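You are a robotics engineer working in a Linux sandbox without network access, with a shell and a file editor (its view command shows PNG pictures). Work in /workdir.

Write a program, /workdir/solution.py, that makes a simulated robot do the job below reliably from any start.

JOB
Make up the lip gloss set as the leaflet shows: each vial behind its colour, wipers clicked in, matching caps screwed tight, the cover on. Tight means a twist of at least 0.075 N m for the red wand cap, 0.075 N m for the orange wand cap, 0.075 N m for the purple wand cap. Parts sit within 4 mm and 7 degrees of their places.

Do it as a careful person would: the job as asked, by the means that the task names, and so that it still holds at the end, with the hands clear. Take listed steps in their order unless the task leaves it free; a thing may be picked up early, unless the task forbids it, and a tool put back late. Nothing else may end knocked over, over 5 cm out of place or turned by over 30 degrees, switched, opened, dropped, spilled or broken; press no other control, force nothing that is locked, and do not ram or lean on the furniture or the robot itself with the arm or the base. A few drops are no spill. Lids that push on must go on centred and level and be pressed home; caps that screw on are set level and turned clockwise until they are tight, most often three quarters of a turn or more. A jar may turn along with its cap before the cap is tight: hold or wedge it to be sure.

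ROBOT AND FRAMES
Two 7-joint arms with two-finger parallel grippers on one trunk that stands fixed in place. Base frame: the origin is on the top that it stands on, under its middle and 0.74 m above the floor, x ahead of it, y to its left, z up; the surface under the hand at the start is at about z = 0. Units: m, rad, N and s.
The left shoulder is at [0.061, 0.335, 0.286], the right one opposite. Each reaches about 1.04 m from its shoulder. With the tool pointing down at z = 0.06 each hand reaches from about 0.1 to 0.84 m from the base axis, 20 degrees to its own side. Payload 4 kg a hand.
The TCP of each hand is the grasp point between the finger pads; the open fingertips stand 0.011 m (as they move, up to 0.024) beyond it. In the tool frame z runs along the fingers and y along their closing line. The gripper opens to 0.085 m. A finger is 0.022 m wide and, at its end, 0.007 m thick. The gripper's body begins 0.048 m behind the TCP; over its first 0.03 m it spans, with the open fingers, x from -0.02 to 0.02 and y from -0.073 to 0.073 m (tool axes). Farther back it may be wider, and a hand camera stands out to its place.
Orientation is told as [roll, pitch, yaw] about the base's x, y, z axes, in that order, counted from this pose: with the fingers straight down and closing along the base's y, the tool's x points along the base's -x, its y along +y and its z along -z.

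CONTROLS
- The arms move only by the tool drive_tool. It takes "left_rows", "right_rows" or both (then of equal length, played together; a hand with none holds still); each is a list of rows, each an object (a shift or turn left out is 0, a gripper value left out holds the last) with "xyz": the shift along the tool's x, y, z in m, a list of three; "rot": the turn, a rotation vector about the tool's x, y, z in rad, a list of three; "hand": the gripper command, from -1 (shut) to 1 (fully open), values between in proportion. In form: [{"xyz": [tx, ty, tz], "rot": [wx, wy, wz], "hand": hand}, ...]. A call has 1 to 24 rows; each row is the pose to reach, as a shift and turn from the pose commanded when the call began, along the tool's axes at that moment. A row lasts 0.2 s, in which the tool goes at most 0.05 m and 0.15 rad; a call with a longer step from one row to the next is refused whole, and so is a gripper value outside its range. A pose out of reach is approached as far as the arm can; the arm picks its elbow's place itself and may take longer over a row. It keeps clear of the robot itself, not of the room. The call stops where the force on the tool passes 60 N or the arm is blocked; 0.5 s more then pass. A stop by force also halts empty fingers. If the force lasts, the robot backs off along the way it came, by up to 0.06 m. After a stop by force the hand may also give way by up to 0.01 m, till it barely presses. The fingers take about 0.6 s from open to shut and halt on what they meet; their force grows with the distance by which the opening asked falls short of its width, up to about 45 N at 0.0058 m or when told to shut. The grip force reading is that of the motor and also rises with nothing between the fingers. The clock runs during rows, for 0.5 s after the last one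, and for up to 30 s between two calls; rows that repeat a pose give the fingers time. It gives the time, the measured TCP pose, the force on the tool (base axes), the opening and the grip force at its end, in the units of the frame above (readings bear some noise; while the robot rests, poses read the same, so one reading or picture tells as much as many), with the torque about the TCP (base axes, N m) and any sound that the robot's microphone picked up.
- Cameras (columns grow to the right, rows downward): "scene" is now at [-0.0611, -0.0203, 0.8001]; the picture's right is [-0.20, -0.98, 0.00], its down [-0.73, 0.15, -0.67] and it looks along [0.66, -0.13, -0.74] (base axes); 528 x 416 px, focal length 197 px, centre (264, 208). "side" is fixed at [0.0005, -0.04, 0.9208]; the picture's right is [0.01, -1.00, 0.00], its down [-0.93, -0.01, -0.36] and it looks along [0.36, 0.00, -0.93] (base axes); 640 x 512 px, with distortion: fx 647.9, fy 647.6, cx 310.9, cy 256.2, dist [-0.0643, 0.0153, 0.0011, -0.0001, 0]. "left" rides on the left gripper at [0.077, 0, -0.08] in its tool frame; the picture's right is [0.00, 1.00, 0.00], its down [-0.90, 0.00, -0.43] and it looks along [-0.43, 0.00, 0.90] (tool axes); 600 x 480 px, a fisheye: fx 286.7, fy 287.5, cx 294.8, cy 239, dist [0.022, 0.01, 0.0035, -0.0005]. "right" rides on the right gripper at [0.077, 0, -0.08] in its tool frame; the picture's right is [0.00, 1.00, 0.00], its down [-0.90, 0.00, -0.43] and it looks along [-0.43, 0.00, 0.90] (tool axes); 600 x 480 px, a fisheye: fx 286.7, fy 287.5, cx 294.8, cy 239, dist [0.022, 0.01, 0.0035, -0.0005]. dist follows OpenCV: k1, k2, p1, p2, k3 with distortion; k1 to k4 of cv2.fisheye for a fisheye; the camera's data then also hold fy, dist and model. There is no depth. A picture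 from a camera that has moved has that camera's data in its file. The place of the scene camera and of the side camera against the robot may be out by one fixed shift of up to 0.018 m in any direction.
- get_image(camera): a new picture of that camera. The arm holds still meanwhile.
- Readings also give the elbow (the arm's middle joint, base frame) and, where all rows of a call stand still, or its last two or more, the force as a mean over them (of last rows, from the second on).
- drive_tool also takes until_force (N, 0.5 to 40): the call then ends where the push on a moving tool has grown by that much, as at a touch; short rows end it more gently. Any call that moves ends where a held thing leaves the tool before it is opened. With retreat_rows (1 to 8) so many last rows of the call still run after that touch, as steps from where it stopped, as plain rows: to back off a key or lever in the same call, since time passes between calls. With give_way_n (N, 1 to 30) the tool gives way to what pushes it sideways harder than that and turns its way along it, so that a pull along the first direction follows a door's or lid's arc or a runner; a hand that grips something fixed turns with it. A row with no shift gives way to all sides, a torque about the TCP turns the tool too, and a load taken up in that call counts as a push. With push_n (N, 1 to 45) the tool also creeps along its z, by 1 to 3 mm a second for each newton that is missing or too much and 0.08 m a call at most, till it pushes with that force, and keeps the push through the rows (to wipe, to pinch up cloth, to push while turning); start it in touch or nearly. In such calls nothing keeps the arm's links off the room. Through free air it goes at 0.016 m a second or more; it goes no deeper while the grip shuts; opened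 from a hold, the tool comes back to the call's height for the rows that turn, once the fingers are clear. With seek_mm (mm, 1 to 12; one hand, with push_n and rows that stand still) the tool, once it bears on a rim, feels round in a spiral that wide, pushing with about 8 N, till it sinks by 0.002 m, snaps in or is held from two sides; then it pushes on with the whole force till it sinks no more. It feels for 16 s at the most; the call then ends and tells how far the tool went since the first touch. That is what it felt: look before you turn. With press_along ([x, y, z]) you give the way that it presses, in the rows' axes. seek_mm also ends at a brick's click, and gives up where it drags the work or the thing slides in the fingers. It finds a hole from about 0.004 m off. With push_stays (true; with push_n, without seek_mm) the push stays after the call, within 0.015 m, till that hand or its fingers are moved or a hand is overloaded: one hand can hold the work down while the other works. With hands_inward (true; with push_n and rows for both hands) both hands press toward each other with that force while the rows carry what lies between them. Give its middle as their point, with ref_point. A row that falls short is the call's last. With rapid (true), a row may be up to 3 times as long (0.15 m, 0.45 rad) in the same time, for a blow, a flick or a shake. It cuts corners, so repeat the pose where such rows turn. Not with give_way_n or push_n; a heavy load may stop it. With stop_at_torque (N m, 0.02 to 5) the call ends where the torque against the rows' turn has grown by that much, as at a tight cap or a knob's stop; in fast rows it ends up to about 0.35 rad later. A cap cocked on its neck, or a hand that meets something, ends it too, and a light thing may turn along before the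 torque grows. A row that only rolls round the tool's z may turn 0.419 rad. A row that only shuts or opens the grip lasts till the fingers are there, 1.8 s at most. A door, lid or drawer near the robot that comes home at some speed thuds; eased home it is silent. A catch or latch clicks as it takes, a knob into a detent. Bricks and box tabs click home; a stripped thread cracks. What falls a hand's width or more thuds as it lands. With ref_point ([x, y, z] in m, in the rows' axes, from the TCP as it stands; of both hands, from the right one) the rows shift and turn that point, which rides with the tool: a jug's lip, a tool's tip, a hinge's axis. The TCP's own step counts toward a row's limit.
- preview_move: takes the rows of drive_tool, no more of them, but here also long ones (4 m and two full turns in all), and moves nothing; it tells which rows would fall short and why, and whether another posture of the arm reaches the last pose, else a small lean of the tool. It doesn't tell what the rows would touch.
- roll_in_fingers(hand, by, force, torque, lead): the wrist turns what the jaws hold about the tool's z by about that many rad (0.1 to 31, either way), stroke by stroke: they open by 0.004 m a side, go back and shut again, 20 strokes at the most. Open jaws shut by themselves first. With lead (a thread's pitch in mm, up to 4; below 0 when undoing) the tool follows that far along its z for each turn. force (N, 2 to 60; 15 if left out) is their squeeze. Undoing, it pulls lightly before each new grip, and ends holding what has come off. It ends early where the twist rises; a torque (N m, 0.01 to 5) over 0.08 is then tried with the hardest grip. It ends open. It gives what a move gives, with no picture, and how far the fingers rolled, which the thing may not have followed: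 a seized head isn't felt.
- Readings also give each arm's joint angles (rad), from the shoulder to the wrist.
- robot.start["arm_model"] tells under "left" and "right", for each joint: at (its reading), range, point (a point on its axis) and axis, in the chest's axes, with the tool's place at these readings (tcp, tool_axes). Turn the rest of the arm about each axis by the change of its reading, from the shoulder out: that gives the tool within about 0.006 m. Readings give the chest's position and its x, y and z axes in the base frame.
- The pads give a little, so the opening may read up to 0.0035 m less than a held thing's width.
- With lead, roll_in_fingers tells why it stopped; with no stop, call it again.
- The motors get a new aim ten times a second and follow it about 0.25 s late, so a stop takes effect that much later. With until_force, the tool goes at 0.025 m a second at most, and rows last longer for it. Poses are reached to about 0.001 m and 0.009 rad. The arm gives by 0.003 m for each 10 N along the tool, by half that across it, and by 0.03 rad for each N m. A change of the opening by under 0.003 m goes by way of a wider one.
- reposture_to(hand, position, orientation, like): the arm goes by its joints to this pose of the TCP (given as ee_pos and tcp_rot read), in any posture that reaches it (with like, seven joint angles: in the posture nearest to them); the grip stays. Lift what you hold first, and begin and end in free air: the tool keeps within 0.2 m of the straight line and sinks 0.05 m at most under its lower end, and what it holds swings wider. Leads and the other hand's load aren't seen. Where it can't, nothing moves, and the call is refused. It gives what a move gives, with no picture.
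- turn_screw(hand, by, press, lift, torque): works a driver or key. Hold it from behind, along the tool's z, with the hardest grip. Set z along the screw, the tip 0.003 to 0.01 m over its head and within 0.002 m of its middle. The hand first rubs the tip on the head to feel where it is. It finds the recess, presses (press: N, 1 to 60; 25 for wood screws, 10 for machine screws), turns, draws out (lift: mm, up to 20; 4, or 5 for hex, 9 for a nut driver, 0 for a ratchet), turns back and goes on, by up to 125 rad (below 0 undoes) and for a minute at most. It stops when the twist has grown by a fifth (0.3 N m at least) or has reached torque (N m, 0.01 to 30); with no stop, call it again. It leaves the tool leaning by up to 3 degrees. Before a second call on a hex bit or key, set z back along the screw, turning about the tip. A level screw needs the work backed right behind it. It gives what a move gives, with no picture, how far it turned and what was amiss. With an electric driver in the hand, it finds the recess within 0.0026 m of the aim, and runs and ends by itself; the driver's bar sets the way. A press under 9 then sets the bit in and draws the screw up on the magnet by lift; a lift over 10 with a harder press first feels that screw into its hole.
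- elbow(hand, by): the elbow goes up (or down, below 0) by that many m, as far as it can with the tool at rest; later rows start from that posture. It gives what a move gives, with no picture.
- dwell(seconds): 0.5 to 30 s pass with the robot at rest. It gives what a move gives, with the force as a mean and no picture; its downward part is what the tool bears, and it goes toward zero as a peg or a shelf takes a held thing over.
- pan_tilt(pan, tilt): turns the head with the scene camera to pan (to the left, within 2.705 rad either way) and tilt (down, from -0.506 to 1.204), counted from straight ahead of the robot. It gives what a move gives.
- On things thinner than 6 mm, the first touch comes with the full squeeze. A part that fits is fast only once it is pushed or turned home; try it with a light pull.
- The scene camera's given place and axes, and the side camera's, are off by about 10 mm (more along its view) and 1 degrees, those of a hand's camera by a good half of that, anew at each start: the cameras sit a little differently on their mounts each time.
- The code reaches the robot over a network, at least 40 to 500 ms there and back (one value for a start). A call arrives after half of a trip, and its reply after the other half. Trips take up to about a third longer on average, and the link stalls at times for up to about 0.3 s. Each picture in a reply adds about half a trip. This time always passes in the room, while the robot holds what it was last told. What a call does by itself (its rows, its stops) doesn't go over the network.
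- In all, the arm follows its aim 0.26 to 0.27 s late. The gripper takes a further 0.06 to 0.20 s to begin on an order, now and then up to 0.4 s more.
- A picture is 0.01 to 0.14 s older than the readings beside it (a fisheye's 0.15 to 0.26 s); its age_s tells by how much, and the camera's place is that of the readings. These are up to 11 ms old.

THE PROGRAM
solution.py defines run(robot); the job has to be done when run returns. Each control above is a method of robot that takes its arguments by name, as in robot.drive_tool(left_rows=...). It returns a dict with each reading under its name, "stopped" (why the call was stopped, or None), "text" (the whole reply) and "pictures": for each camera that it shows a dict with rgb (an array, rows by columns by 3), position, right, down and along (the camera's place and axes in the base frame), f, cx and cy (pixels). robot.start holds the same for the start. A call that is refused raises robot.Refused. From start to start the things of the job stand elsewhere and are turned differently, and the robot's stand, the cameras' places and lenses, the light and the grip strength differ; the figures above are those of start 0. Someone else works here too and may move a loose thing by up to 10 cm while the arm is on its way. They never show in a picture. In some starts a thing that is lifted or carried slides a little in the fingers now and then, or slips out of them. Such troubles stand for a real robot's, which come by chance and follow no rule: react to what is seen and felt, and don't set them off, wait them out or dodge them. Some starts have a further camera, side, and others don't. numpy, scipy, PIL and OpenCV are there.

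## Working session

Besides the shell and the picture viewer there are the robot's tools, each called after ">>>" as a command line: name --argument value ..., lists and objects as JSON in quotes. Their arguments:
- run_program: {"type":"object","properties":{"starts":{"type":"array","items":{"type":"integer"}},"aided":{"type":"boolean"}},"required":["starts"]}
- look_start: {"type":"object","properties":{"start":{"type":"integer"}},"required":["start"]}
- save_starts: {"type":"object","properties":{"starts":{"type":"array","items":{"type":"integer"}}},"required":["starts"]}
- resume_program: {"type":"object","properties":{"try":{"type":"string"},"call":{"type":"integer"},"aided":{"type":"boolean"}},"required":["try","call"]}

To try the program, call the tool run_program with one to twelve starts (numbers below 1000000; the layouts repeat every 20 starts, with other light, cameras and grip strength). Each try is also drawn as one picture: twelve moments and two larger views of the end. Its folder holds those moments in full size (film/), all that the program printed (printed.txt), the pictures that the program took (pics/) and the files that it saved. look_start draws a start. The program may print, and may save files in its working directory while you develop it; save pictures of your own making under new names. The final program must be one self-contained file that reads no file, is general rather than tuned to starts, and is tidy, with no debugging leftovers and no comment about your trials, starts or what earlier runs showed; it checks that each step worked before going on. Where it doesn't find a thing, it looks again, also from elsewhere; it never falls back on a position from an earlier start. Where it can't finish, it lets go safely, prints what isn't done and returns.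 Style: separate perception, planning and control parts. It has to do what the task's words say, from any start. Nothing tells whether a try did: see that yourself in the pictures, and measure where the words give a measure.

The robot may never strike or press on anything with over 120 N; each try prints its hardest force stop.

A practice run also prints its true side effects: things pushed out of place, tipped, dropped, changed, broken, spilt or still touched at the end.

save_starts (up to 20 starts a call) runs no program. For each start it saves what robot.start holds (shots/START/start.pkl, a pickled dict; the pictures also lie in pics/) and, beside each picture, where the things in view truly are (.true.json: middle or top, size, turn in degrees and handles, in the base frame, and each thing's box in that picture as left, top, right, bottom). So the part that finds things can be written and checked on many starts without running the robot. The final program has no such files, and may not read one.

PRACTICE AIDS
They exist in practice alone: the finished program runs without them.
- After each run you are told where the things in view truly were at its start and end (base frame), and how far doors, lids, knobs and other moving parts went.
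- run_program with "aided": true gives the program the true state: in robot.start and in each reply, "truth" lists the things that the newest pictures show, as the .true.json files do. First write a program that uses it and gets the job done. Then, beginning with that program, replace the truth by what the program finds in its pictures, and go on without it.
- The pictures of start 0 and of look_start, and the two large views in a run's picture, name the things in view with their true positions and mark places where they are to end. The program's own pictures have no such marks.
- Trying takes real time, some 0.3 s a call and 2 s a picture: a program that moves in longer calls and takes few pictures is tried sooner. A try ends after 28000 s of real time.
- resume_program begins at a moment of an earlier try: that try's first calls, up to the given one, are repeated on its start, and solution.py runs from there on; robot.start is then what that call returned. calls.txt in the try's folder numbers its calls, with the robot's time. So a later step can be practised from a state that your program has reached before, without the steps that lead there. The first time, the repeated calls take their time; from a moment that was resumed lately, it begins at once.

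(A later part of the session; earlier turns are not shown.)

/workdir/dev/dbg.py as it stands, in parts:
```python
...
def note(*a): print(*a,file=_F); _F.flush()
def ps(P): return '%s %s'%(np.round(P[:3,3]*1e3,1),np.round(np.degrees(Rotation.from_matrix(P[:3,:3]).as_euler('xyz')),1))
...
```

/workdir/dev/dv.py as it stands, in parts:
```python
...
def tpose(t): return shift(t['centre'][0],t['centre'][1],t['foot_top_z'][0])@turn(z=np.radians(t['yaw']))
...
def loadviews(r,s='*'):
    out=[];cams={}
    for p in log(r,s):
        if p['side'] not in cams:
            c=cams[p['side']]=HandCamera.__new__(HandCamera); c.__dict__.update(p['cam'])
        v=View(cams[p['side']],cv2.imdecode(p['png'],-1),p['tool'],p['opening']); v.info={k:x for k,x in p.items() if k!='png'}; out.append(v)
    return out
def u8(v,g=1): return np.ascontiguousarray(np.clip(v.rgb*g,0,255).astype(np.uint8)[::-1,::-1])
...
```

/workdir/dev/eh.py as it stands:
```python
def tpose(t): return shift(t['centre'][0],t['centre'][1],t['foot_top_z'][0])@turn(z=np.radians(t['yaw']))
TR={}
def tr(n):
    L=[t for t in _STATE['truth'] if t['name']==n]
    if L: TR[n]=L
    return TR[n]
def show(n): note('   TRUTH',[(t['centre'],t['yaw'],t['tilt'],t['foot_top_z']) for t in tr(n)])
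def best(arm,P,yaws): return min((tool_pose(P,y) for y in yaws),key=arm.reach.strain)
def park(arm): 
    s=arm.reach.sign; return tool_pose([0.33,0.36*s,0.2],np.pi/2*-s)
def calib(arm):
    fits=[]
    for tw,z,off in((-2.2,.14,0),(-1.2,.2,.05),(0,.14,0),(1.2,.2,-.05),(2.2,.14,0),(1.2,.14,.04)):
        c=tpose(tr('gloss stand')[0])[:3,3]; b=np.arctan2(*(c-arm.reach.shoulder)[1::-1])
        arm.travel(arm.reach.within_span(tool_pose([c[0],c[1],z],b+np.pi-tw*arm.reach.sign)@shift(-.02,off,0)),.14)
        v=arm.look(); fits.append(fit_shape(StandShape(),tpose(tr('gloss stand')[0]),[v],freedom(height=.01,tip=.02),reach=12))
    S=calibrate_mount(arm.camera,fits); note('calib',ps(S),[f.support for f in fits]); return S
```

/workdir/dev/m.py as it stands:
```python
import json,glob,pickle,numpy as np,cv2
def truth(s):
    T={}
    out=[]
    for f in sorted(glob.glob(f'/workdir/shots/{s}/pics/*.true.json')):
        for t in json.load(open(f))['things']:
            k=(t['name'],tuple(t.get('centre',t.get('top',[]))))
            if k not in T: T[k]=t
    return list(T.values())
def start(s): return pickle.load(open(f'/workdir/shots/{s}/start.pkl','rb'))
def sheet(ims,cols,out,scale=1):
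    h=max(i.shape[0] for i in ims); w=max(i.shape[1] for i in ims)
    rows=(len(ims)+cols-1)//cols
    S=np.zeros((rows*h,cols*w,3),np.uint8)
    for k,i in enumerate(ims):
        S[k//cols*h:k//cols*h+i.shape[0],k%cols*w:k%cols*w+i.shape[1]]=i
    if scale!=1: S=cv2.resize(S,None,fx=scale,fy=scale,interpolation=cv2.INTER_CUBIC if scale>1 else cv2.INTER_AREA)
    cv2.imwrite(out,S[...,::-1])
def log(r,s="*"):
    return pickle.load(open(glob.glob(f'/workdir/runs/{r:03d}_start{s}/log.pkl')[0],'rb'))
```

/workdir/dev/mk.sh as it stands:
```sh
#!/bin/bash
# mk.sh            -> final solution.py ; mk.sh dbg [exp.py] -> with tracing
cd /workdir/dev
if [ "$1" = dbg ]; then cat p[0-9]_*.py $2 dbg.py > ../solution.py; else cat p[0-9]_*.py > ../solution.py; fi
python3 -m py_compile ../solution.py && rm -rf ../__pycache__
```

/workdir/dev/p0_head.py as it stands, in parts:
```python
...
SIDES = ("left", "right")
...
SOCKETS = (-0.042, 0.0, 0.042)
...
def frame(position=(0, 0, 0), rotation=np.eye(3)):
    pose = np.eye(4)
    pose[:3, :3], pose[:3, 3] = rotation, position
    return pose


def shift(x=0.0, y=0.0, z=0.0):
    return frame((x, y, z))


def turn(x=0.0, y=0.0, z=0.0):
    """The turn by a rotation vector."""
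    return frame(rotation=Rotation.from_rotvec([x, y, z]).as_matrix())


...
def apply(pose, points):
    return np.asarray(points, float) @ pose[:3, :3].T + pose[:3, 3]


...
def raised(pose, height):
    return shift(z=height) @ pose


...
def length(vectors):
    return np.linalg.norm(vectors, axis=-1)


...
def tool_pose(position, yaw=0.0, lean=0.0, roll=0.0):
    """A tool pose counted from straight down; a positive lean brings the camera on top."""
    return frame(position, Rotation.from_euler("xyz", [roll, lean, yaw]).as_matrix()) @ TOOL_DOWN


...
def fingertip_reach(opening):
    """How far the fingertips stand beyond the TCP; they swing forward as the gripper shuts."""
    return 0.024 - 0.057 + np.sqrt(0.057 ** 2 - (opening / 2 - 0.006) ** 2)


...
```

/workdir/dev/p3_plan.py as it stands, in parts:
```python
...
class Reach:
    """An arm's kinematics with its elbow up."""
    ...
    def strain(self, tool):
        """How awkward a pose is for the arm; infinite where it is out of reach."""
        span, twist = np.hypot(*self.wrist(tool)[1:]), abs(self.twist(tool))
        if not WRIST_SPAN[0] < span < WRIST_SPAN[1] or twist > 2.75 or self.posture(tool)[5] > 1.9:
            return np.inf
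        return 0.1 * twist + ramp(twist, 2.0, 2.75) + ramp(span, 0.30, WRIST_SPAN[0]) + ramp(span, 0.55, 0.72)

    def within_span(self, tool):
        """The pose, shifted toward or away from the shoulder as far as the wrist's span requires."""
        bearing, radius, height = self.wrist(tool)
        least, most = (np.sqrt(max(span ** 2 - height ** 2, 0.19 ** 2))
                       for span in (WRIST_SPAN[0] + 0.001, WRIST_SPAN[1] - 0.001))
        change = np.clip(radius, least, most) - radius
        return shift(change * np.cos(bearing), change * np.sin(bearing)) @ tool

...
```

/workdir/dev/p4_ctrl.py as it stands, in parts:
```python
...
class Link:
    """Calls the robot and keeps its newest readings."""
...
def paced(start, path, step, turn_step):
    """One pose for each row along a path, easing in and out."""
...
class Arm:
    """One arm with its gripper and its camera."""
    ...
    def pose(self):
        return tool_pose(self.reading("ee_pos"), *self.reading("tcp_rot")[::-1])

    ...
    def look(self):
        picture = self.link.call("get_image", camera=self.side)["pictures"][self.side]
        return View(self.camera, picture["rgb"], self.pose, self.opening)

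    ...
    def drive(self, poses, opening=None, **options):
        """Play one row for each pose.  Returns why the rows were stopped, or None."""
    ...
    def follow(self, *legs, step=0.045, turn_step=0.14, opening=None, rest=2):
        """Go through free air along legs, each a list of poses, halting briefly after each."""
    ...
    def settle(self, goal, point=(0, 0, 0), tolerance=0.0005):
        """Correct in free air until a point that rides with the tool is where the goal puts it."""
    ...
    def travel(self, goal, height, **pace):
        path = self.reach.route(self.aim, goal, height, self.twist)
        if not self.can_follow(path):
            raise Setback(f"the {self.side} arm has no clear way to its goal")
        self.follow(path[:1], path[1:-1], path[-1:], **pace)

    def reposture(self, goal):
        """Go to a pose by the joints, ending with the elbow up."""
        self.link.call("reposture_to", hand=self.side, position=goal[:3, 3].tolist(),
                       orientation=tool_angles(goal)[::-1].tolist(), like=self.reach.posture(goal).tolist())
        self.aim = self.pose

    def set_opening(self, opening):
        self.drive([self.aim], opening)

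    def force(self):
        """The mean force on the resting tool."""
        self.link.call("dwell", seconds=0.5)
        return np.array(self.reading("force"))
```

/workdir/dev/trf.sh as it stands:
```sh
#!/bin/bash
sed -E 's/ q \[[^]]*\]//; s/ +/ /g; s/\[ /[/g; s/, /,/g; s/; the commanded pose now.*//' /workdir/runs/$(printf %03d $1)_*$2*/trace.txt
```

View /workdir/view/a.png

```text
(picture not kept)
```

```bash
cd /workdir; ls runs dev
```

```text
dev:
a5.py
col.py
dbg.py
dv.py
e1.py
e2.py
e3.py
e4.py
e5.py
eh.py
eh5.py
g2.py
g3.py
g4.py
geo.py
lib0.py
m.py
mk.sh
mt.pkl
p0_head.py
p1_see.py
p3_plan.py
p4_ctrl.py
tr.sh
trf.sh

runs:
002_start0
003_start13
003_start5
004_start5
005_start5
006_start5
007_start5
008_start5
009_start5
```

```bash
cd /workdir/dev; cat > a5.py <<'E'
from dv import *
for s in range(20):
    T=truth(s); st=start(s)
    sh={k:Reach(st['arm_model'][k],st['chest position']).shoulder[:2] for k in SIDES}
    g=lambda n:[t for t in T if n in t['name']]
    Sd=tpose(g('stand')[0]); so=apply(Sd,[[x,0,0] for x in SOCKETS])[:,:2]
    lf=g('leaflet')[0]
    def d(P,k): x=length(np.array(P)-sh[k]); return '%3d-%3d'%(x.min()*1e3,x.max()*1e3)
    P=lambda n:[t['centre'][:2] for t in g(n)]
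    front=lf['centre'][0]-.097
    gap=min(front-p[0] for p in [*so,*P('gloss vial'),*P('wiper'),*P('wand cap'),*P('cover')] if abs(p[1]-lf['centre'][1])<.3)
    print(s,'stand',g('stand')[0]['centre'][:2],int(g('stand')[0]['yaw']),'L',d(so,'left'),'R',d(so,'right'),'| vial L',d(P('gloss vial'),'left'),'R',d(P('gloss vial'),'right'),'| wip',len(P('wiper')),'L',d(P('wiper'),'left'),'| cap R',d(P('wand cap'),'right'),'L',d(P('wand cap'),'left'),'| cov R',d(P('cover'),'right')[:3],'| leaf',lf['centre'][:2],lf['yaw'],'gap %.3f'%gap, 'sh',sh['left'])
print(set(t['name'] for s in range(20) for t in truth(s)))
print([t for t in truth(5) if 'board' in t['name'] or 'leaf' in t['name']])
E
python3 a5.py
```

```text
0 stand [0.431, 0.026] 143 L 437-521 R 509-522 | vial L 365-394 R 648-736 | wip 3 L 284-320 | cap R 250-339 L 541-634 | cov R 358 | leaf [0.618, 0.02] -90.0 gap 0.056 sh [0.06 0.33]
1 stand [0.34, 0.09] 168 L 332-405 R 490-521 | vial L 291-312 R 713-808 | wip 3 L 204-250 | cap R 264-337 L 440-543 | cov R 374 | leaf [0.539, 0.09] -90.0 gap 0.061 sh [0.06 0.33]
2 stand [0.209, 0.256] -68 L 137-199 R 571-639 | vial L 360-392 R 622-713 | wip 3 L 288-327 | cap R 225-262 L 575-691 | cov R 320 | leaf [0.611, 0.037] -93.0 gap 0.093 sh [0.06 0.33]
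3 stand [0.166, 0.36] -73 L 110-118 R 660-736 | vial L 317-336 R 767-863 | wip 3 L 258-268 | cap R 280-356 L 416-528 | cov R 399 | leaf [0.556, 0.168] -93.0 gap 0.084 sh [0.06 0.33]
4 stand [0.112, 0.013] 78 L 282-360 R 305-388 | vial L 279-327 R 642-729 | wip 3 L 217-266 | cap R 217-310 L 517-593 | cov R 321 | leaf [0.564, 0.044] -90.0 gap 0.095 sh [0.06 0.33]
5 stand [0.296, 0.172] 150 L 241-325 R 552-559 | vial L 322-333 R 733-819 | wip 3 L 233-265 | cap R 321-397 L 505-586 | cov R 431 | leaf [0.618, 0.12] -90.0 gap 0.072 sh [0.06 0.33]
6 stand [0.188, -0.051] 35 L 392-415 R 271-343 | vial L 264-282 R 533-643 | wip 3 L 196-221 | cap R 193-210 L 604-709 | cov R 297 | leaf [0.501, -0.023] -91.0 gap 0.047 sh [0.06 0.33]
7 stand [0.257, 0.11] 0 L 269-324 R 466-500 | vial L 279-318 R 698-793 | wip 3 L 224-268 | cap R 249-338 L 497-577 | cov R 355 | leaf [0.568, 0.12] -90.0 gap 0.101 sh [0.06 0.33]
8 stand [0.216, 0.068] 147 L 267-343 R 421-437 | vial L 259-292 R 602-699 | wip 3 L 202-220 | cap R 207-219 L 556-666 | cov R 319 | leaf [0.56, -0.01] -90.0 gap 0.111 sh [0.06 0.33]
9 stand [0.256, 0.008] -180 L 356-400 R 371-413 | vial L 297-328 R 670-779 | wip 3 L 224-265 | cap R 236-316 L 469-566 | cov R 345 | leaf [0.564, 0.053] -90.0 gap 0.098 sh [0.06 0.33]
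10 stand [0.339, -0.011] -113 L 422-461 R 383-463 | vial L 260-306 R 575-667 | wip 3 L 203-259 | cap R 173-223 L 567-667 | cov R 280 | leaf [0.543, -0.051] -92.0 gap 0.091 sh [0.06 0.33]
11 stand [0.306, 0.02] 134 L 353-437 R 422-437 | vial L 280-291 R 626-735 | wip 3 L 208-222 | cap R 187-234 L 524-633 | cov R 292 | leaf [0.545, 0.093] -88.0 gap 0.097 sh [0.06 0.33]
12 stand [0.334, 0.078] -68 L 334-410 R 469-516 | vial L 230-237 R 623-730 | wip 3 L 170-179 | cap R 184-253 L 479-585 | cov R 294 | leaf [0.51, 0.054] -87.0 gap 0.063 sh [0.06 0.33]
13 stand [0.292, 0.043] -46 L 327-410 R 430-451 | vial L 331-343 R 653-773 | wip 3 L 250-269 | cap R 225-244 L 600-711 | cov R 321 | leaf [0.568, 0.02] -90.0 gap 0.082 sh [0.06 0.33]
14 stand [0.255, 0.105] -146 L 295-305 R 441-512 | vial L 195-217 R 694-775 | wip 3 L 122-134 | cap R 197-303 L 398-496 | cov R 287 | leaf [0.443, 0.13] -91.0 gap 0.056 sh [0.06 0.33]
15 stand [0.298, 0.039] -29 L 337-415 R 438-443 | vial L 268-295 R 633-724 | wip 3 L 214-241 | cap R 209-275 L 558-649 | cov R 318 | leaf [0.549, 0.044] -91.0 gap 0.082 sh [0.06 0.33]
16 stand [0.278, 0.03] 1 L 348-396 R 399-444 | vial L 262-272 R 626-749 | wip 3 L 179-193 | cap R 186-195 L 525-630 | cov R 280 | leaf [0.502, 0.094] -88.0 gap 0.075 sh [0.06 0.33]
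17 stand [0.283, 0.152] 101 L 254-318 R 497-565 | vial L 211-245 R 689-798 | wip 3 L 138-186 | cap R 167-252 L 442-552 | cov R 276 | leaf [0.455, 0.092] -92.0 gap 0.067 sh [0.06 0.33]
18 stand [0.284, 0.022] -116 L 363-402 R 375-459 | vial L 287-303 R 633-740 | wip 3 L 223-231 | cap R 197-250 L 558-657 | cov R 304 | leaf [0.554, -0.014] -87.0 gap 0.102 sh [0.06 0.33]
19 stand [0.27, 0.061] -149 L 338-349 R 408-480 | vial L 251-294 R 596-690 | wip 3 L 181-237 | cap R 180-262 L 510-579 | cov R 290 | leaf [0.512, -0.009] -92.0 gap 0.087 sh [0.06 0.33]
{'purple wand cap', 'red wand cap', 'red gloss vial', 'post board', 'wand board', 'purple gloss vial', 'gloss set leaflet', 'vial board', 'gloss stand', 'white wiper', 'orange wand cap', 'orange gloss vial', 'clear cover'}
[{'name': 'gloss set leaflet', 'centre': [0.618, 0.12, 0.133], 'size': [0.42, 0.193, 0.265], 'yaw': -90.0, 'tilt': 0, 'foot_top_z': [0.0, 0.265], 'box': [60, 241, 458, 470]}, {'name': 'wand board', 'centre': [0.399, -0.135, 0.032], 'size': [0.2, 0.18, 0.064], 'yaw': -100.0, 'tilt': 0, 'foot_top_z': [0.0, 0.064], 'box': [6, 81, 153, 234]}, {'name': 'vial board', 'centre': [0.347, 0.368, 0.009], 'size': [0.2, 0.16, 0.018], 'yaw': -75.0, 'tilt': 0, 'foot_top_z': [0.0, 0.018], 'box': [349, 33, 513, 200]}]
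```

View /workdir/runs/009_start5/film.png

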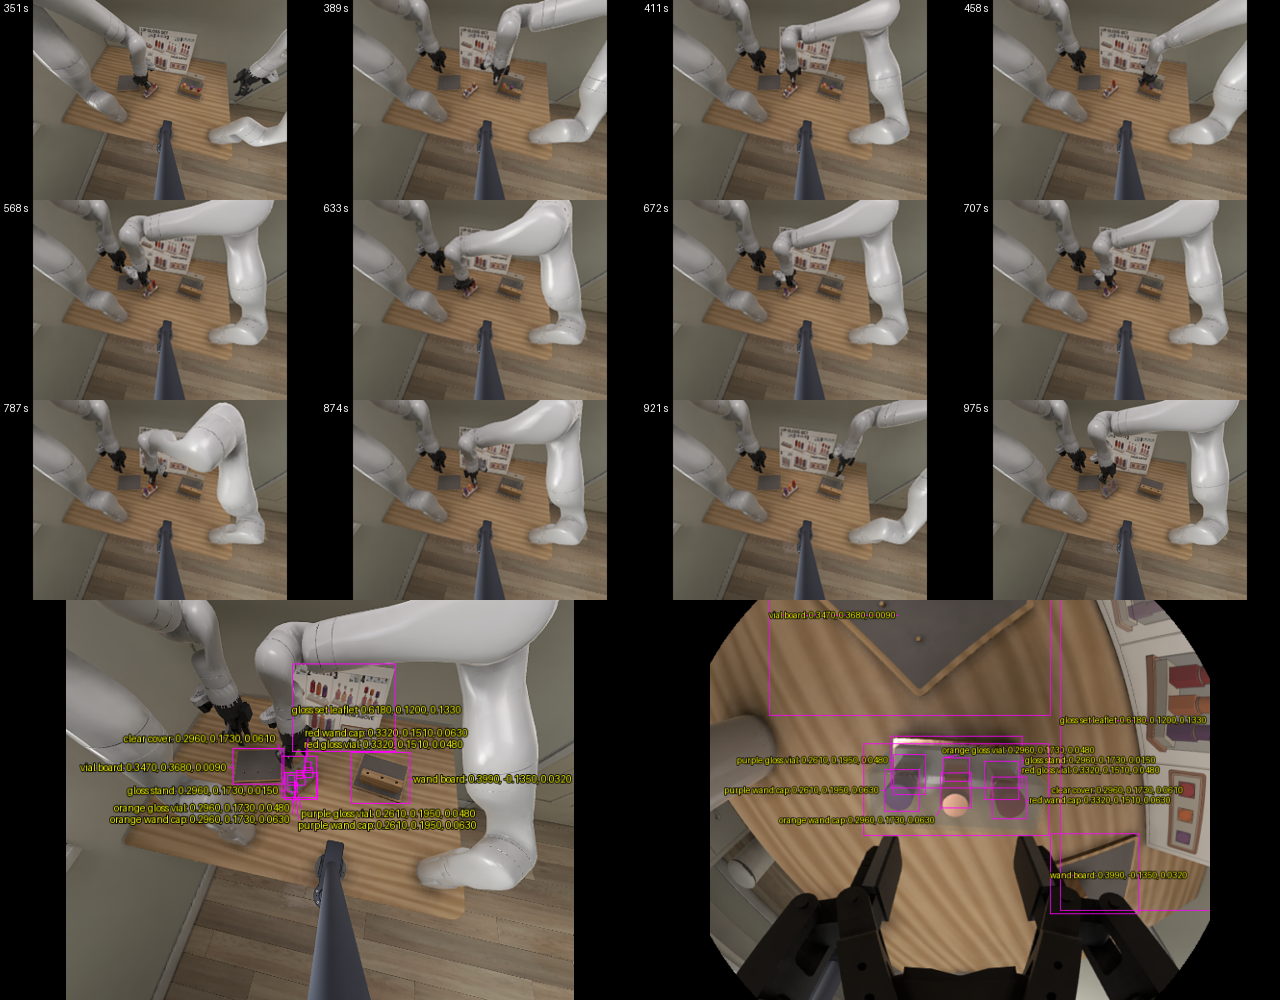

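```bash
cd /workdir/dev; cat > a5.py <<'E'
from dv import *
for s in range(20):
    T=truth(s); st=start(s)
    lf=[t for t in T if 'leaf' in t['name']][0]
    print(s,lf['centre'][0],[(t['name'][:4],t['centre'][:2],int(t['yaw'])) for t in T if 'board' in t['name']],'L',np.round(st['left_ee_pos'],2),np.round(st['left_elbow'],2),'R',np.round(st['right_ee_pos'],2),np.round(st['right_elbow'],2),list(st['pictures'])[3:])
sheet([start(s)['pictures']['scene']['rgb'] for s in (14,17,3,4,2,6)],3,'/workdir/view/a.png',1.2)
E
python3 a5.py
```

```text
0 0.618 [('wand', [0.364, -0.227], -116), ('vial', [0.394, 0.252], -86)] L [0.45 0.1  0.25] [0.24 0.3  0.67] R [ 0.43 -0.33  0.25] [ 0.23 -0.57  0.59] ['side']
1 0.539 [('vial', [0.315, 0.373], -101), ('wand', [0.313, -0.113], -86)] L [0.52 0.29 0.22] [0.28 0.46 0.62] R [ 0.35 -0.13  0.35] [ 0.11 -0.32  0.71] ['side']
2 0.611 [('wand', [0.323, -0.264], -82), ('vial', [0.385, 0.231], -88), ('post', [0.615, -0.042], -90)] L [0.37 0.09 0.35] [0.14 0.3  0.7 ] R [ 0.38 -0.26  0.35] [ 0.17 -0.49  0.66] ['side']
3 0.556 [('wand', [0.302, -0.086], -72), ('vial', [0.334, 0.42], -83)] L [0.39 0.38 0.31] [0.11 0.53 0.65] R [ 0.46 -0.03  0.25] [ 0.23 -0.22  0.65] ['side']
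4 0.564 [('wand', [0.316, -0.199], -114), ('vial', [0.326, 0.278], -78)] L [0.46 0.04 0.25] [0.24 0.25 0.66] R [ 0.38 -0.26  0.35] [ 0.17 -0.49  0.66] ['side']
5 0.618 [('wand', [0.399, -0.135], -100), ('vial', [0.347, 0.368], -75)] L [0.42 0.19 0.3 ] [0.17 0.35 0.69] R [ 0.42 -0.19  0.32] [ 0.17 -0.37  0.69] ['side']
6 0.501 [('wand', [0.297, -0.298], -90), ('vial', [0.265, 0.218], -107)] L [ 0.37 -0.05  0.27] [0.21 0.21 0.66] R [ 0.41 -0.55  0.28] [ 0.18 -0.36  0.69] ['side']
7 0.568 [('wand', [0.335, -0.167], -107), ('vial', [0.334, 0.353], -105)] L [0.35 0.14 0.35] [0.09 0.33 0.71] R [ 0.33 -0.18  0.33] [ 0.07 -0.33  0.71] ['side']
8 0.56 [('wand', [0.295, -0.237], -72), ('vial', [0.288, 0.263], -86)] L [ 0.38 -0.    0.35] [0.16 0.22 0.68] R [ 0.36 -0.28  0.35] [ 0.16 -0.53  0.64] ['side']
9 0.564 [('wand', [0.307, -0.15], -95), ('vial', [0.335, 0.337], -108)] L [0.36 0.12 0.35] [0.12 0.32 0.7 ] R [ 0.39 -0.24  0.31] [ 0.14 -0.42  0.69] ['side']
10 0.543 [('wand', [0.284, -0.266], -97), ('vial', [0.295, 0.237], -93)] L [ 0.38 -0.02  0.27] [0.19 0.21 0.67] R [ 0.39 -0.47  0.32] [ 0.13 -0.32  0.7 ] ['side']
11 0.545 [('wand', [0.279, -0.217], -84), ('vial', [0.304, 0.3], -104)] L [0.53 0.1  0.25] [0.3  0.3  0.63] R [ 0.36 -0.28  0.35] [ 0.17 -0.53  0.64] ['side']
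12 0.51 [('wand', [0.259, -0.176], -86), ('vial', [0.254, 0.312], -97)] L [0.45 0.08 0.22] [0.25 0.28 0.66] R [ 0.46 -0.29  0.27] [ 0.25 -0.52  0.61] ['side']
13 0.568 [('wand', [0.326, -0.27], -69), ('vial', [0.354, 0.292], -92)] L [ 0.38 -0.    0.34] [0.16 0.23 0.68] R [ 0.45 -0.37  0.28] [ 0.18 -0.25  0.68] ['side']
14 0.443 [('wand', [0.211, -0.113], -102), ('vial', [0.217, 0.363], -78)] L [0.4  0.22 0.22] [0.18 0.39 0.68] R [ 0.36 -0.11  0.22] [ 0.17 -0.3   0.69] ['side']
15 0.549 [('wand', [0.322, -0.243], -104), ('vial', [0.31, 0.295], -93)] L [0.37 0.03 0.33] [0.16 0.25 0.69] R [ 0.44 -0.32  0.29] [ 0.22 -0.54  0.61] ['side']
16 0.502 [('wand', [0.253, -0.203], -58), ('vial', [0.275, 0.302], -92)] L [0.45 0.09 0.22] [0.25 0.29 0.66] R [ 0.28 -0.25  0.34] [ 0.05 -0.47  0.69] ['side']
17 0.455 [('wand', [0.216, -0.15], -84), ('vial', [0.241, 0.385], -95)] L [0.35 0.13 0.22] [0.16 0.31 0.7 ] R [ 0.35 -0.13  0.22] [ 0.16 -0.32  0.7 ] ['side']
18 0.554 [('wand', [0.306, -0.249], -97), ('vial', [0.32, 0.296], -99)] L [0.46 0.05 0.26] [0.24 0.26 0.66] R [ 0.41 -0.36  0.27] [ 0.19 -0.58  0.6 ] ['side']
19 0.512 [('wand', [0.279, -0.208], -101), ('vial', [0.284, 0.254], -82)] L [0.45 0.12 0.22] [0.24 0.31 0.67] R [ 0.29 -0.24  0.3 ] [ 0.04 -0.4   0.7 ] ['side']
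```

View /workdir/view/a.png

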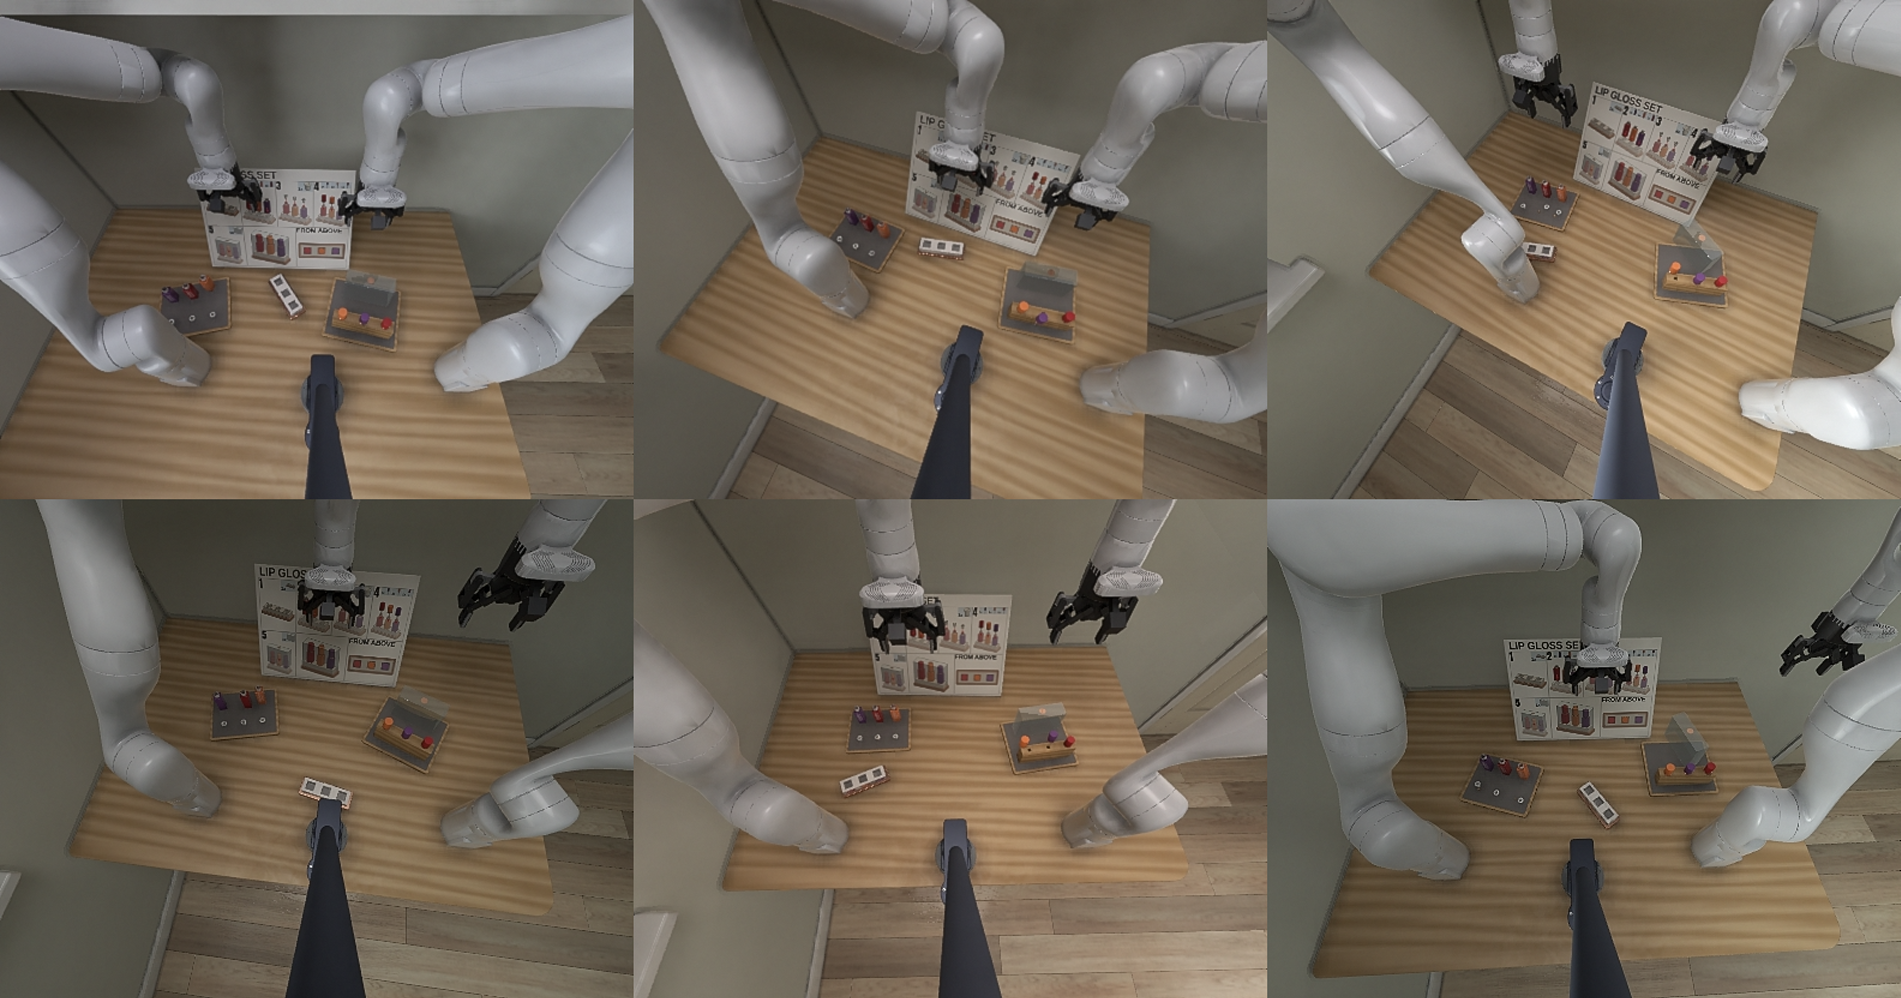

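```bash
cd /workdir/dev; cat eh.py > e6.py; cat >> e6.py <<'E'
def run(robot):
    link=Link(robot); L,R=Arm(link,'left'),Arm(link,'right')
    for t in robot.start['truth']: tr(t['name'])
    for a in (L,R):
        p=park(a); a.follow([frame(np.r_[p[:2,3],a.pose[2,3]],a.pose[:3,:3])],[frame(p[:3,3],a.pose[:3,:3])]); a.reposture(p); a.look()
    for a in (R,L):
        s=a.reach.sign
        for x,y,z,yaw,lean in ((.33,.36,.2,np.pi,0),(.3,.22,.2,np.pi,0),(.26,.05,.2,np.pi,0),(.26,.05,.2,np.pi/2,0),(.22,.05,.2,0,0),(.26,.2,.2,0,0),(.31,.36,.2,-.5,0),(.28,.2,.2,np.pi/2,0)):
            try: a.travel(a.reach.within_span(tool_pose([x,y*s,z],yaw*s,lean)),.18); a.look()
            except Setback as e: note(e)
        a.travel(park(a),.18)
    S=tpose(tr('gloss stand')[0]); show('gloss stand')
    lean=np.radians(35)
    def grasp(S,k,l):
        T=S@turn(z=np.pi/2+k*np.pi)@tool_pose([0,0,.023],0,l)
        return T@shift(np.sign(l)*.011,0,-fingertip_reach(.061))
    k,l=min(((k,l) for k in(0,1) for l in(lean,-lean)),key=lambda o:L.reach.strain(grasp(S,*o))+(o[1]<0)-grasp(S,*o)[0,3]*100)
    T=grasp(S,k,l); note(k,l,ps(T))
    L.travel(raised(T,.06),.14,opening=.072); L.look(); S=tpose(tr('gloss stand')[0]); T=grasp(S,k,l)
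    L.follow([raised(T,.015)],step=.02); L.settle(raised(T,.015)); L.drive(paced(L.aim,[T],.003,.1),until_force=5); L.look()
    L.set_opening(.0); L.follow([raised(T,.02)],step=.01); L.force(); L.look(); show('gloss stand')
    S2=S.copy(); S2[:2,3]=(.22,.14)
    T2=grasp(S2,k,l); L.travel(raised(T2,.01),T[2,3]+.1); L.drive(paced(L.aim,[raised(T2,-.005)],.003,.1),until_force=5); L.set_opening(.072); L.follow([raised(T2,.1)]); L.look(); show('gloss stand')
    L.travel(park(L),.18)
E
./mk.sh dbg e6.py
```

```text
(no output)
```

>>> run_program --starts '[3,4,14]' --aided true

```text
start 3: the program ran to its end; ended at 199 s after 87 calls; force stops 0; side effects: none; picture: runs/010_start3/film.png
truly, at the start (base frame, m): gloss stand middle [0.166, 0.36, 0.015], turned -73.0 degrees; red gloss vial middle [0.368, 0.425, 0.044], turned -83.0 degrees; orange gloss vial middle [0.375, 0.37, 0.044], turned -83.0 degrees; purple gloss vial middle [0.362, 0.479, 0.044], turned -83.0 degrees; clear cover middle [0.363, -0.069, 0.058], turned 55.0 degrees; white wiper middle [0.289, 0.47, 0.017], turned -83.0 degrees; red wand cap middle [0.277, -0.152, 0.055], turned -72.0 degrees; white wiper middle [0.318, 0.398, 0.017], turned -169.0 degrees; orange wand cap middle [0.26, -0.035, 0.054], turned 24.0 degrees; white wiper middle [0.317, 0.353, 0.017], turned -141.0 degrees; purple wand cap middle [0.26, -0.1, 0.055], turned -72.0 degrees; gloss set leaflet middle [0.556, 0.168, 0.133], turned -93.0 degrees; wand board middle [0.302, -0.086, 0.032], turned -72.0 degrees; vial board middle [0.334, 0.42, 0.009], turned -83.0 degrees
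truly, at the end (base frame, m): gloss stand middle [0.22, 0.141, 0.015], turned -73.0 degrees; red gloss vial middle [0.368, 0.425, 0.044], turned -83.0 degrees; orange gloss vial middle [0.375, 0.37, 0.044], turned -83.0 degrees; purple gloss vial middle [0.362, 0.479, 0.044], turned -83.0 degrees; clear cover middle [0.363, -0.069, 0.058], turned 55.0 degrees; white wiper middle [0.289, 0.47, 0.017], turned -83.0 degrees; red wand cap middle [0.277, -0.152, 0.055], turned -72.0 degrees; white wiper middle [0.318, 0.398, 0.017], turned -169.0 degrees; orange wand cap middle [0.26, -0.035, 0.054], turned 24.0 degrees; white wiper middle [0.317, 0.353, 0.017], turned -141.0 degrees; purple wand cap middle [0.26, -0.1, 0.055], turned -72.0 degrees; vial board middle [0.334, 0.42, 0.009], turned -83.0 degrees; gloss set leaflet middle [0.556, 0.168, 0.133], turned -93.0 degrees; wand board middle [0.302, -0.086, 0.032], turned -72.0 degrees

start 4: the program crashed; ended at 149 s after 67 calls; force stops 0; side effects: none; picture: runs/010_start4/film.png
truly, at the start (base frame, m): gloss stand middle [0.112, 0.013, 0.015], turned 78.0 degrees; red gloss vial middle [0.353, 0.271, 0.044], turned 100.0 degrees; orange gloss vial middle [0.372, 0.232, 0.044], turned -78.0 degrees; purple gloss vial middle [0.339, 0.344, 0.044], turned -160.0 degrees; clear cover middle [0.362, -0.219, 0.058], turned -114.0 degrees; white wiper middle [0.277, 0.324, 0.017], turned -78.0 degrees; red wand cap middle [0.253, -0.231, 0.055], turned -114.0 degrees; white wiper middle [0.289, 0.27, 0.017], turned -78.0 degrees; orange wand cap middle [0.297, -0.13, 0.055], turned -114.0 degrees; white wiper middle [0.301, 0.216, 0.017], turned -78.0 degrees; purple wand cap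 middle [0.275, -0.181, 0.055], turned -114.0 degrees; gloss set leaflet middle [0.564, 0.044, 0.133], turned -90.0 degrees; wand board middle [0.316, -0.199, 0.032], turned -114.0 degrees; vial board middle [0.326, 0.278, 0.009], turned -78.0 degrees
truly, at the end (base frame, m): gloss stand middle [0.112, 0.013, 0.015], turned 78.0 degrees; red gloss vial middle [0.353, 0.271, 0.044], turned 100.0 degrees; orange gloss vial middle [0.372, 0.232, 0.044], turned -78.0 degrees; purple gloss vial middle [0.339, 0.344, 0.044], turned -160.0 degrees; clear cover middle [0.362, -0.219, 0.058], turned -114.0 degrees; white wiper middle [0.277, 0.324, 0.017], turned -78.0 degrees; red wand cap middle [0.253, -0.231, 0.055], turned -114.0 degrees; white wiper middle [0.289, 0.27, 0.017], turned -78.0 degrees; orange wand cap middle [0.297, -0.13, 0.055], turned -114.0 degrees; white wiper middle [0.301, 0.216, 0.017], turned -78.0 degrees; purple wand cap middle [0.275, -0.181, 0.055], turned -114.0 degrees; vial board middle [0.326, 0.278, 0.009], turned -78.0 degrees; wand board middle [0.316, -0.199, 0.032], turned -114.0 degrees; gloss set leaflet middle [0.564, 0.044, 0.133], turned -90.0 degrees
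Traceback (most recent call last):
  File "solution.py", line 805, in run
    try: _run(robot)
         ~~~~^^^^^^^
  File "solution.py", line 763, in run
    L.travel(raised(T,.06),.14,opening=.072); L.look(); S=tpose(tr('gloss stand')[0]); T=grasp(S,k,l)
    ~~~~~~~~^^^^^^^^^^^^^^^^^^^^^^^^^^^^^^^^
  File "solution.py", line 710, in travel
    raise Setback(f"the {self.side} arm has no clear way to its goal")
<run_path>.Setback: the left arm has no clear way to its goal

start 14: the program ran to its end; ended at 212 s after 86 calls; force stops 0; side effects: none; picture: runs/010_start14/film.png
truly, at the start (base frame, m): gloss stand middle [0.255, 0.105, 0.015], turned -146.0 degrees; red gloss vial middle [0.251, 0.37, 0.044], turned -78.0 degrees; orange gloss vial middle [0.277, 0.33, 0.044], turned 172.0 degrees; purple gloss vial middle [0.24, 0.424, 0.044], turned -78.0 degrees; clear cover middle [0.26, -0.123, 0.058], turned -102.0 degrees; white wiper middle [0.168, 0.409, 0.017], turned -78.0 degrees; red wand cap middle [0.155, -0.157, 0.055], turned -102.0 degrees; white wiper middle [0.18, 0.355, 0.017], turned -78.0 degrees; orange wand cap middle [0.178, -0.05, 0.055], turned -102.0 degrees; white wiper middle [0.191, 0.301, 0.017], turned -78.0 degrees; purple wand cap middle [0.167, -0.103, 0.055], turned -102.0 degrees; gloss set leaflet middle [0.443, 0.13, 0.133], turned -91.0 degrees; wand board middle [0.211, -0.113, 0.032], turned -102.0 degrees; vial board middle [0.217, 0.363, 0.009], turned -78.0 degrees
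truly, at the end (base frame, m): gloss stand middle [0.22, 0.142, 0.015], turned -146.0 degrees; red gloss vial middle [0.251, 0.37, 0.044], turned -78.0 degrees; orange gloss vial middle [0.277, 0.33, 0.044], turned 172.0 degrees; purple gloss vial middle [0.24, 0.424, 0.044], turned -78.0 degrees; clear cover middle [0.26, -0.123, 0.058], turned -102.0 degrees; white wiper middle [0.168, 0.409, 0.017], turned -78.0 degrees; red wand cap middle [0.155, -0.157, 0.055], turned -102.0 degrees; white wiper middle [0.18, 0.355, 0.017], turned -78.0 degrees; orange wand cap middle [0.178, -0.05, 0.055], turned -102.0 degrees; white wiper middle [0.191, 0.301, 0.017], turned -78.0 degrees; purple wand cap middle [0.167, -0.103, 0.055], turned -102.0 degrees; vial board middle [0.217, 0.363, 0.009], turned -78.0 degrees; gloss set leaflet middle [0.443, 0.13, 0.133], turned -91.0 degrees; wand board middle [0.211, -0.113, 0.032], turned -102.0 degrees
```

```bash
cd /workdir/dev; for s in 3 4 14; do echo == $s; ./trf.sh 10 start$s | grep -E 'short|no clear|stopped' | cut -c1-420; done; ./trf.sh 10 start3 | tail -22 | cut -c1-200; cat > a5.py <<'E'
from dv import *
V=loadviews(10,4)
ims=[]
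n=len(V)
for i in range(2,n): 
    im=u8(V[i],1.1).copy(); cv2.putText(im,str(i),(10,30),0,1,(0,255,0),2); ims.append(im)
sheet(ims,4,'/workdir/view/a.png',.8)
E
python3 a5.py
```

```text
== 3
#82 t=190 {'until_force': 5} L [222. 141.5 45.1] [0.002,-0.613,-2.845] F [0.2,0.9,-2.4] T [-0.01,0.03,0.0] w 61.2 36.1 | stopped in row 6 (left hand): the force on the tool changed by as much as was asked
== 4
#67 travel>can_follow left hand would fall short: row 6,7 (row 6: the arm would meet the robot's body; short by 0.014 m and 0.07 rad; no clear posture reaches the last pose from here; it does with the tool turned by [-0.192,-0.157,-0.105] rad about the base axes)
== 14
#20 t=64 travel>follow R [230.2 -48.8 208.3] [0.013,-0.042,-0.121] F [-0.6,0.7,-0.6] T [0.0,-0.04,0.01] w 85.4 0.1 | the right upper arm leant on something,up to 73 N / hardest press of base,trunk or arm so far: 72 N / stopped in row 16 (right hand): the arm was blocked (upper arm on something outside); the commanded pose is now the measured one
the right arm was stopped: stopped in row 16 (right hand): the arm was blocked (upper arm on something outside); the commanded pose is now the measured one
#80 t=199 {'until_force': 5} L [221.2 139.8 44. ] [0.002,-0.611,2.165] F [0.5,-0.7,-3.0] T [0.05,-0.08,-0.04] w 61.2 29.6 | hardest press of base,trunk or arm so far: 72 N / stopped in row 7 (left hand): the force on the tool changed by as much as was asked
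 TRUTH [([0.166,0.36,0.015],-73.0,0,[0.0,0.03])]
1 -0.6108652381980153 [167.5 360.5 44.4] [180. 35. 17.]
#68 t=167 travel>follow L [167.8 358.9 104. ] [0.002,-0.613,-2.843] F [-0.1,-0.8,0.0] T [0.0,0.0,0.0] w 72.4 0.1 | 
#69 look PIC 18
#70 t=170 follow L [167.8 359.1 59. ] [0.002,-0.613,-2.843] F [-0.7,-0.4,0.0] T [0.02,0.01,0.01] w 72.4 0.0 | 
#71 t=171 settle L [167.9 359.1 59. ] [0.002,-0.613,-2.843] F [0.1,0.4,0.1] T [0.01,0.01,0.04] w 72.4 0.0 | 
#72 t=172 settle L [166.8 361.4 59.4] [0.002,-0.613,-2.843] F [0.5,0.0,0.2] T [0.02,0.0,-0.03] w 72.4 0.0 | 
#73 t=173 settle L [167.6 359.9 59.3] [0.002,-0.613,-2.843] F [-0.4,-1.0,0.4] T [0.02,0.01,-0.01] w 72.4 0.1 | 
#74 t=176 {'until_force': 5} L [166.9 360.7 45.3] [0.002,-0.614,-2.843] F [-0.1,0.0,0.4] T [0.02,0.01,0.0] w 72.4 0.0 | 
#75 look PIC 19
#76 t=178 set_opening L [167.7 360.1 45.3] [0.002,-0.613,-2.845] F [-1.0,0.3,-0.1] T [-0.04,-0.03,0.13] w 61.2 35.8 | 
#77 t=180 follow L [167.7 360.8 64.6] [0.002,-0.613,-2.845] F [-0.2,0.6,-4.7] T [-0.01,0.01,0.01] w 61.2 35.2 | 
#78 t=182 force {'seconds': 0.5} L [167.7 360.8 64.6] [0.002,-0.613,-2.845] F [-0.1,0.3,-5.9] T [-0.02,-0.03,-0.02] w 61.2 35.8 | 
#79 look PIC 20
 TRUTH [([0.166,0.36,0.034],-73.0,0,[0.019,0.049])]
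#81 t=188 travel>follow L [220.2 141.9 56.5] [0.002,-0.613,-2.845] F [-0.5,0.8,-4.3] T [0.0,-0.01,0.01] w 61.2 35.9 | 
#82 t=190 {'until_force': 5} L [222. 141.5 45.1] [0.002,-0.613,-2.845] F [0.2,0.9,-2.4] T [-0.01,0.03,0.0] w 61.2 36.1 | stopped in row 6 (left hand): the force on the tool changed by as much as was a
#83 t=191 set_opening L [221.7 142.4 45.3] [0.002,-0.613,-2.845] F [0.9,-1.0,0.1] T [0.02,0.01,0.01] w 71.8 0.2 | 
#84 t=193 follow L [221.3 141.5 144.1] [0.002,-0.613,-2.845] F [-0.1,0.5,-1.1] T [0.02,-0.03,-0.02] w 71.8 0.0 | 
#85 look PIC 21
 TRUTH [([0.22,0.141,0.015],-73.0,0,[0.0,0.03])]
#87 t=199 travel>follow L [330.4 360.8 200. ] [0.0,0.003,-1.573] F [0.2,-0.4,-0.4] T [0.01,0.01,0.01] w 71.8 0.0 | 
```

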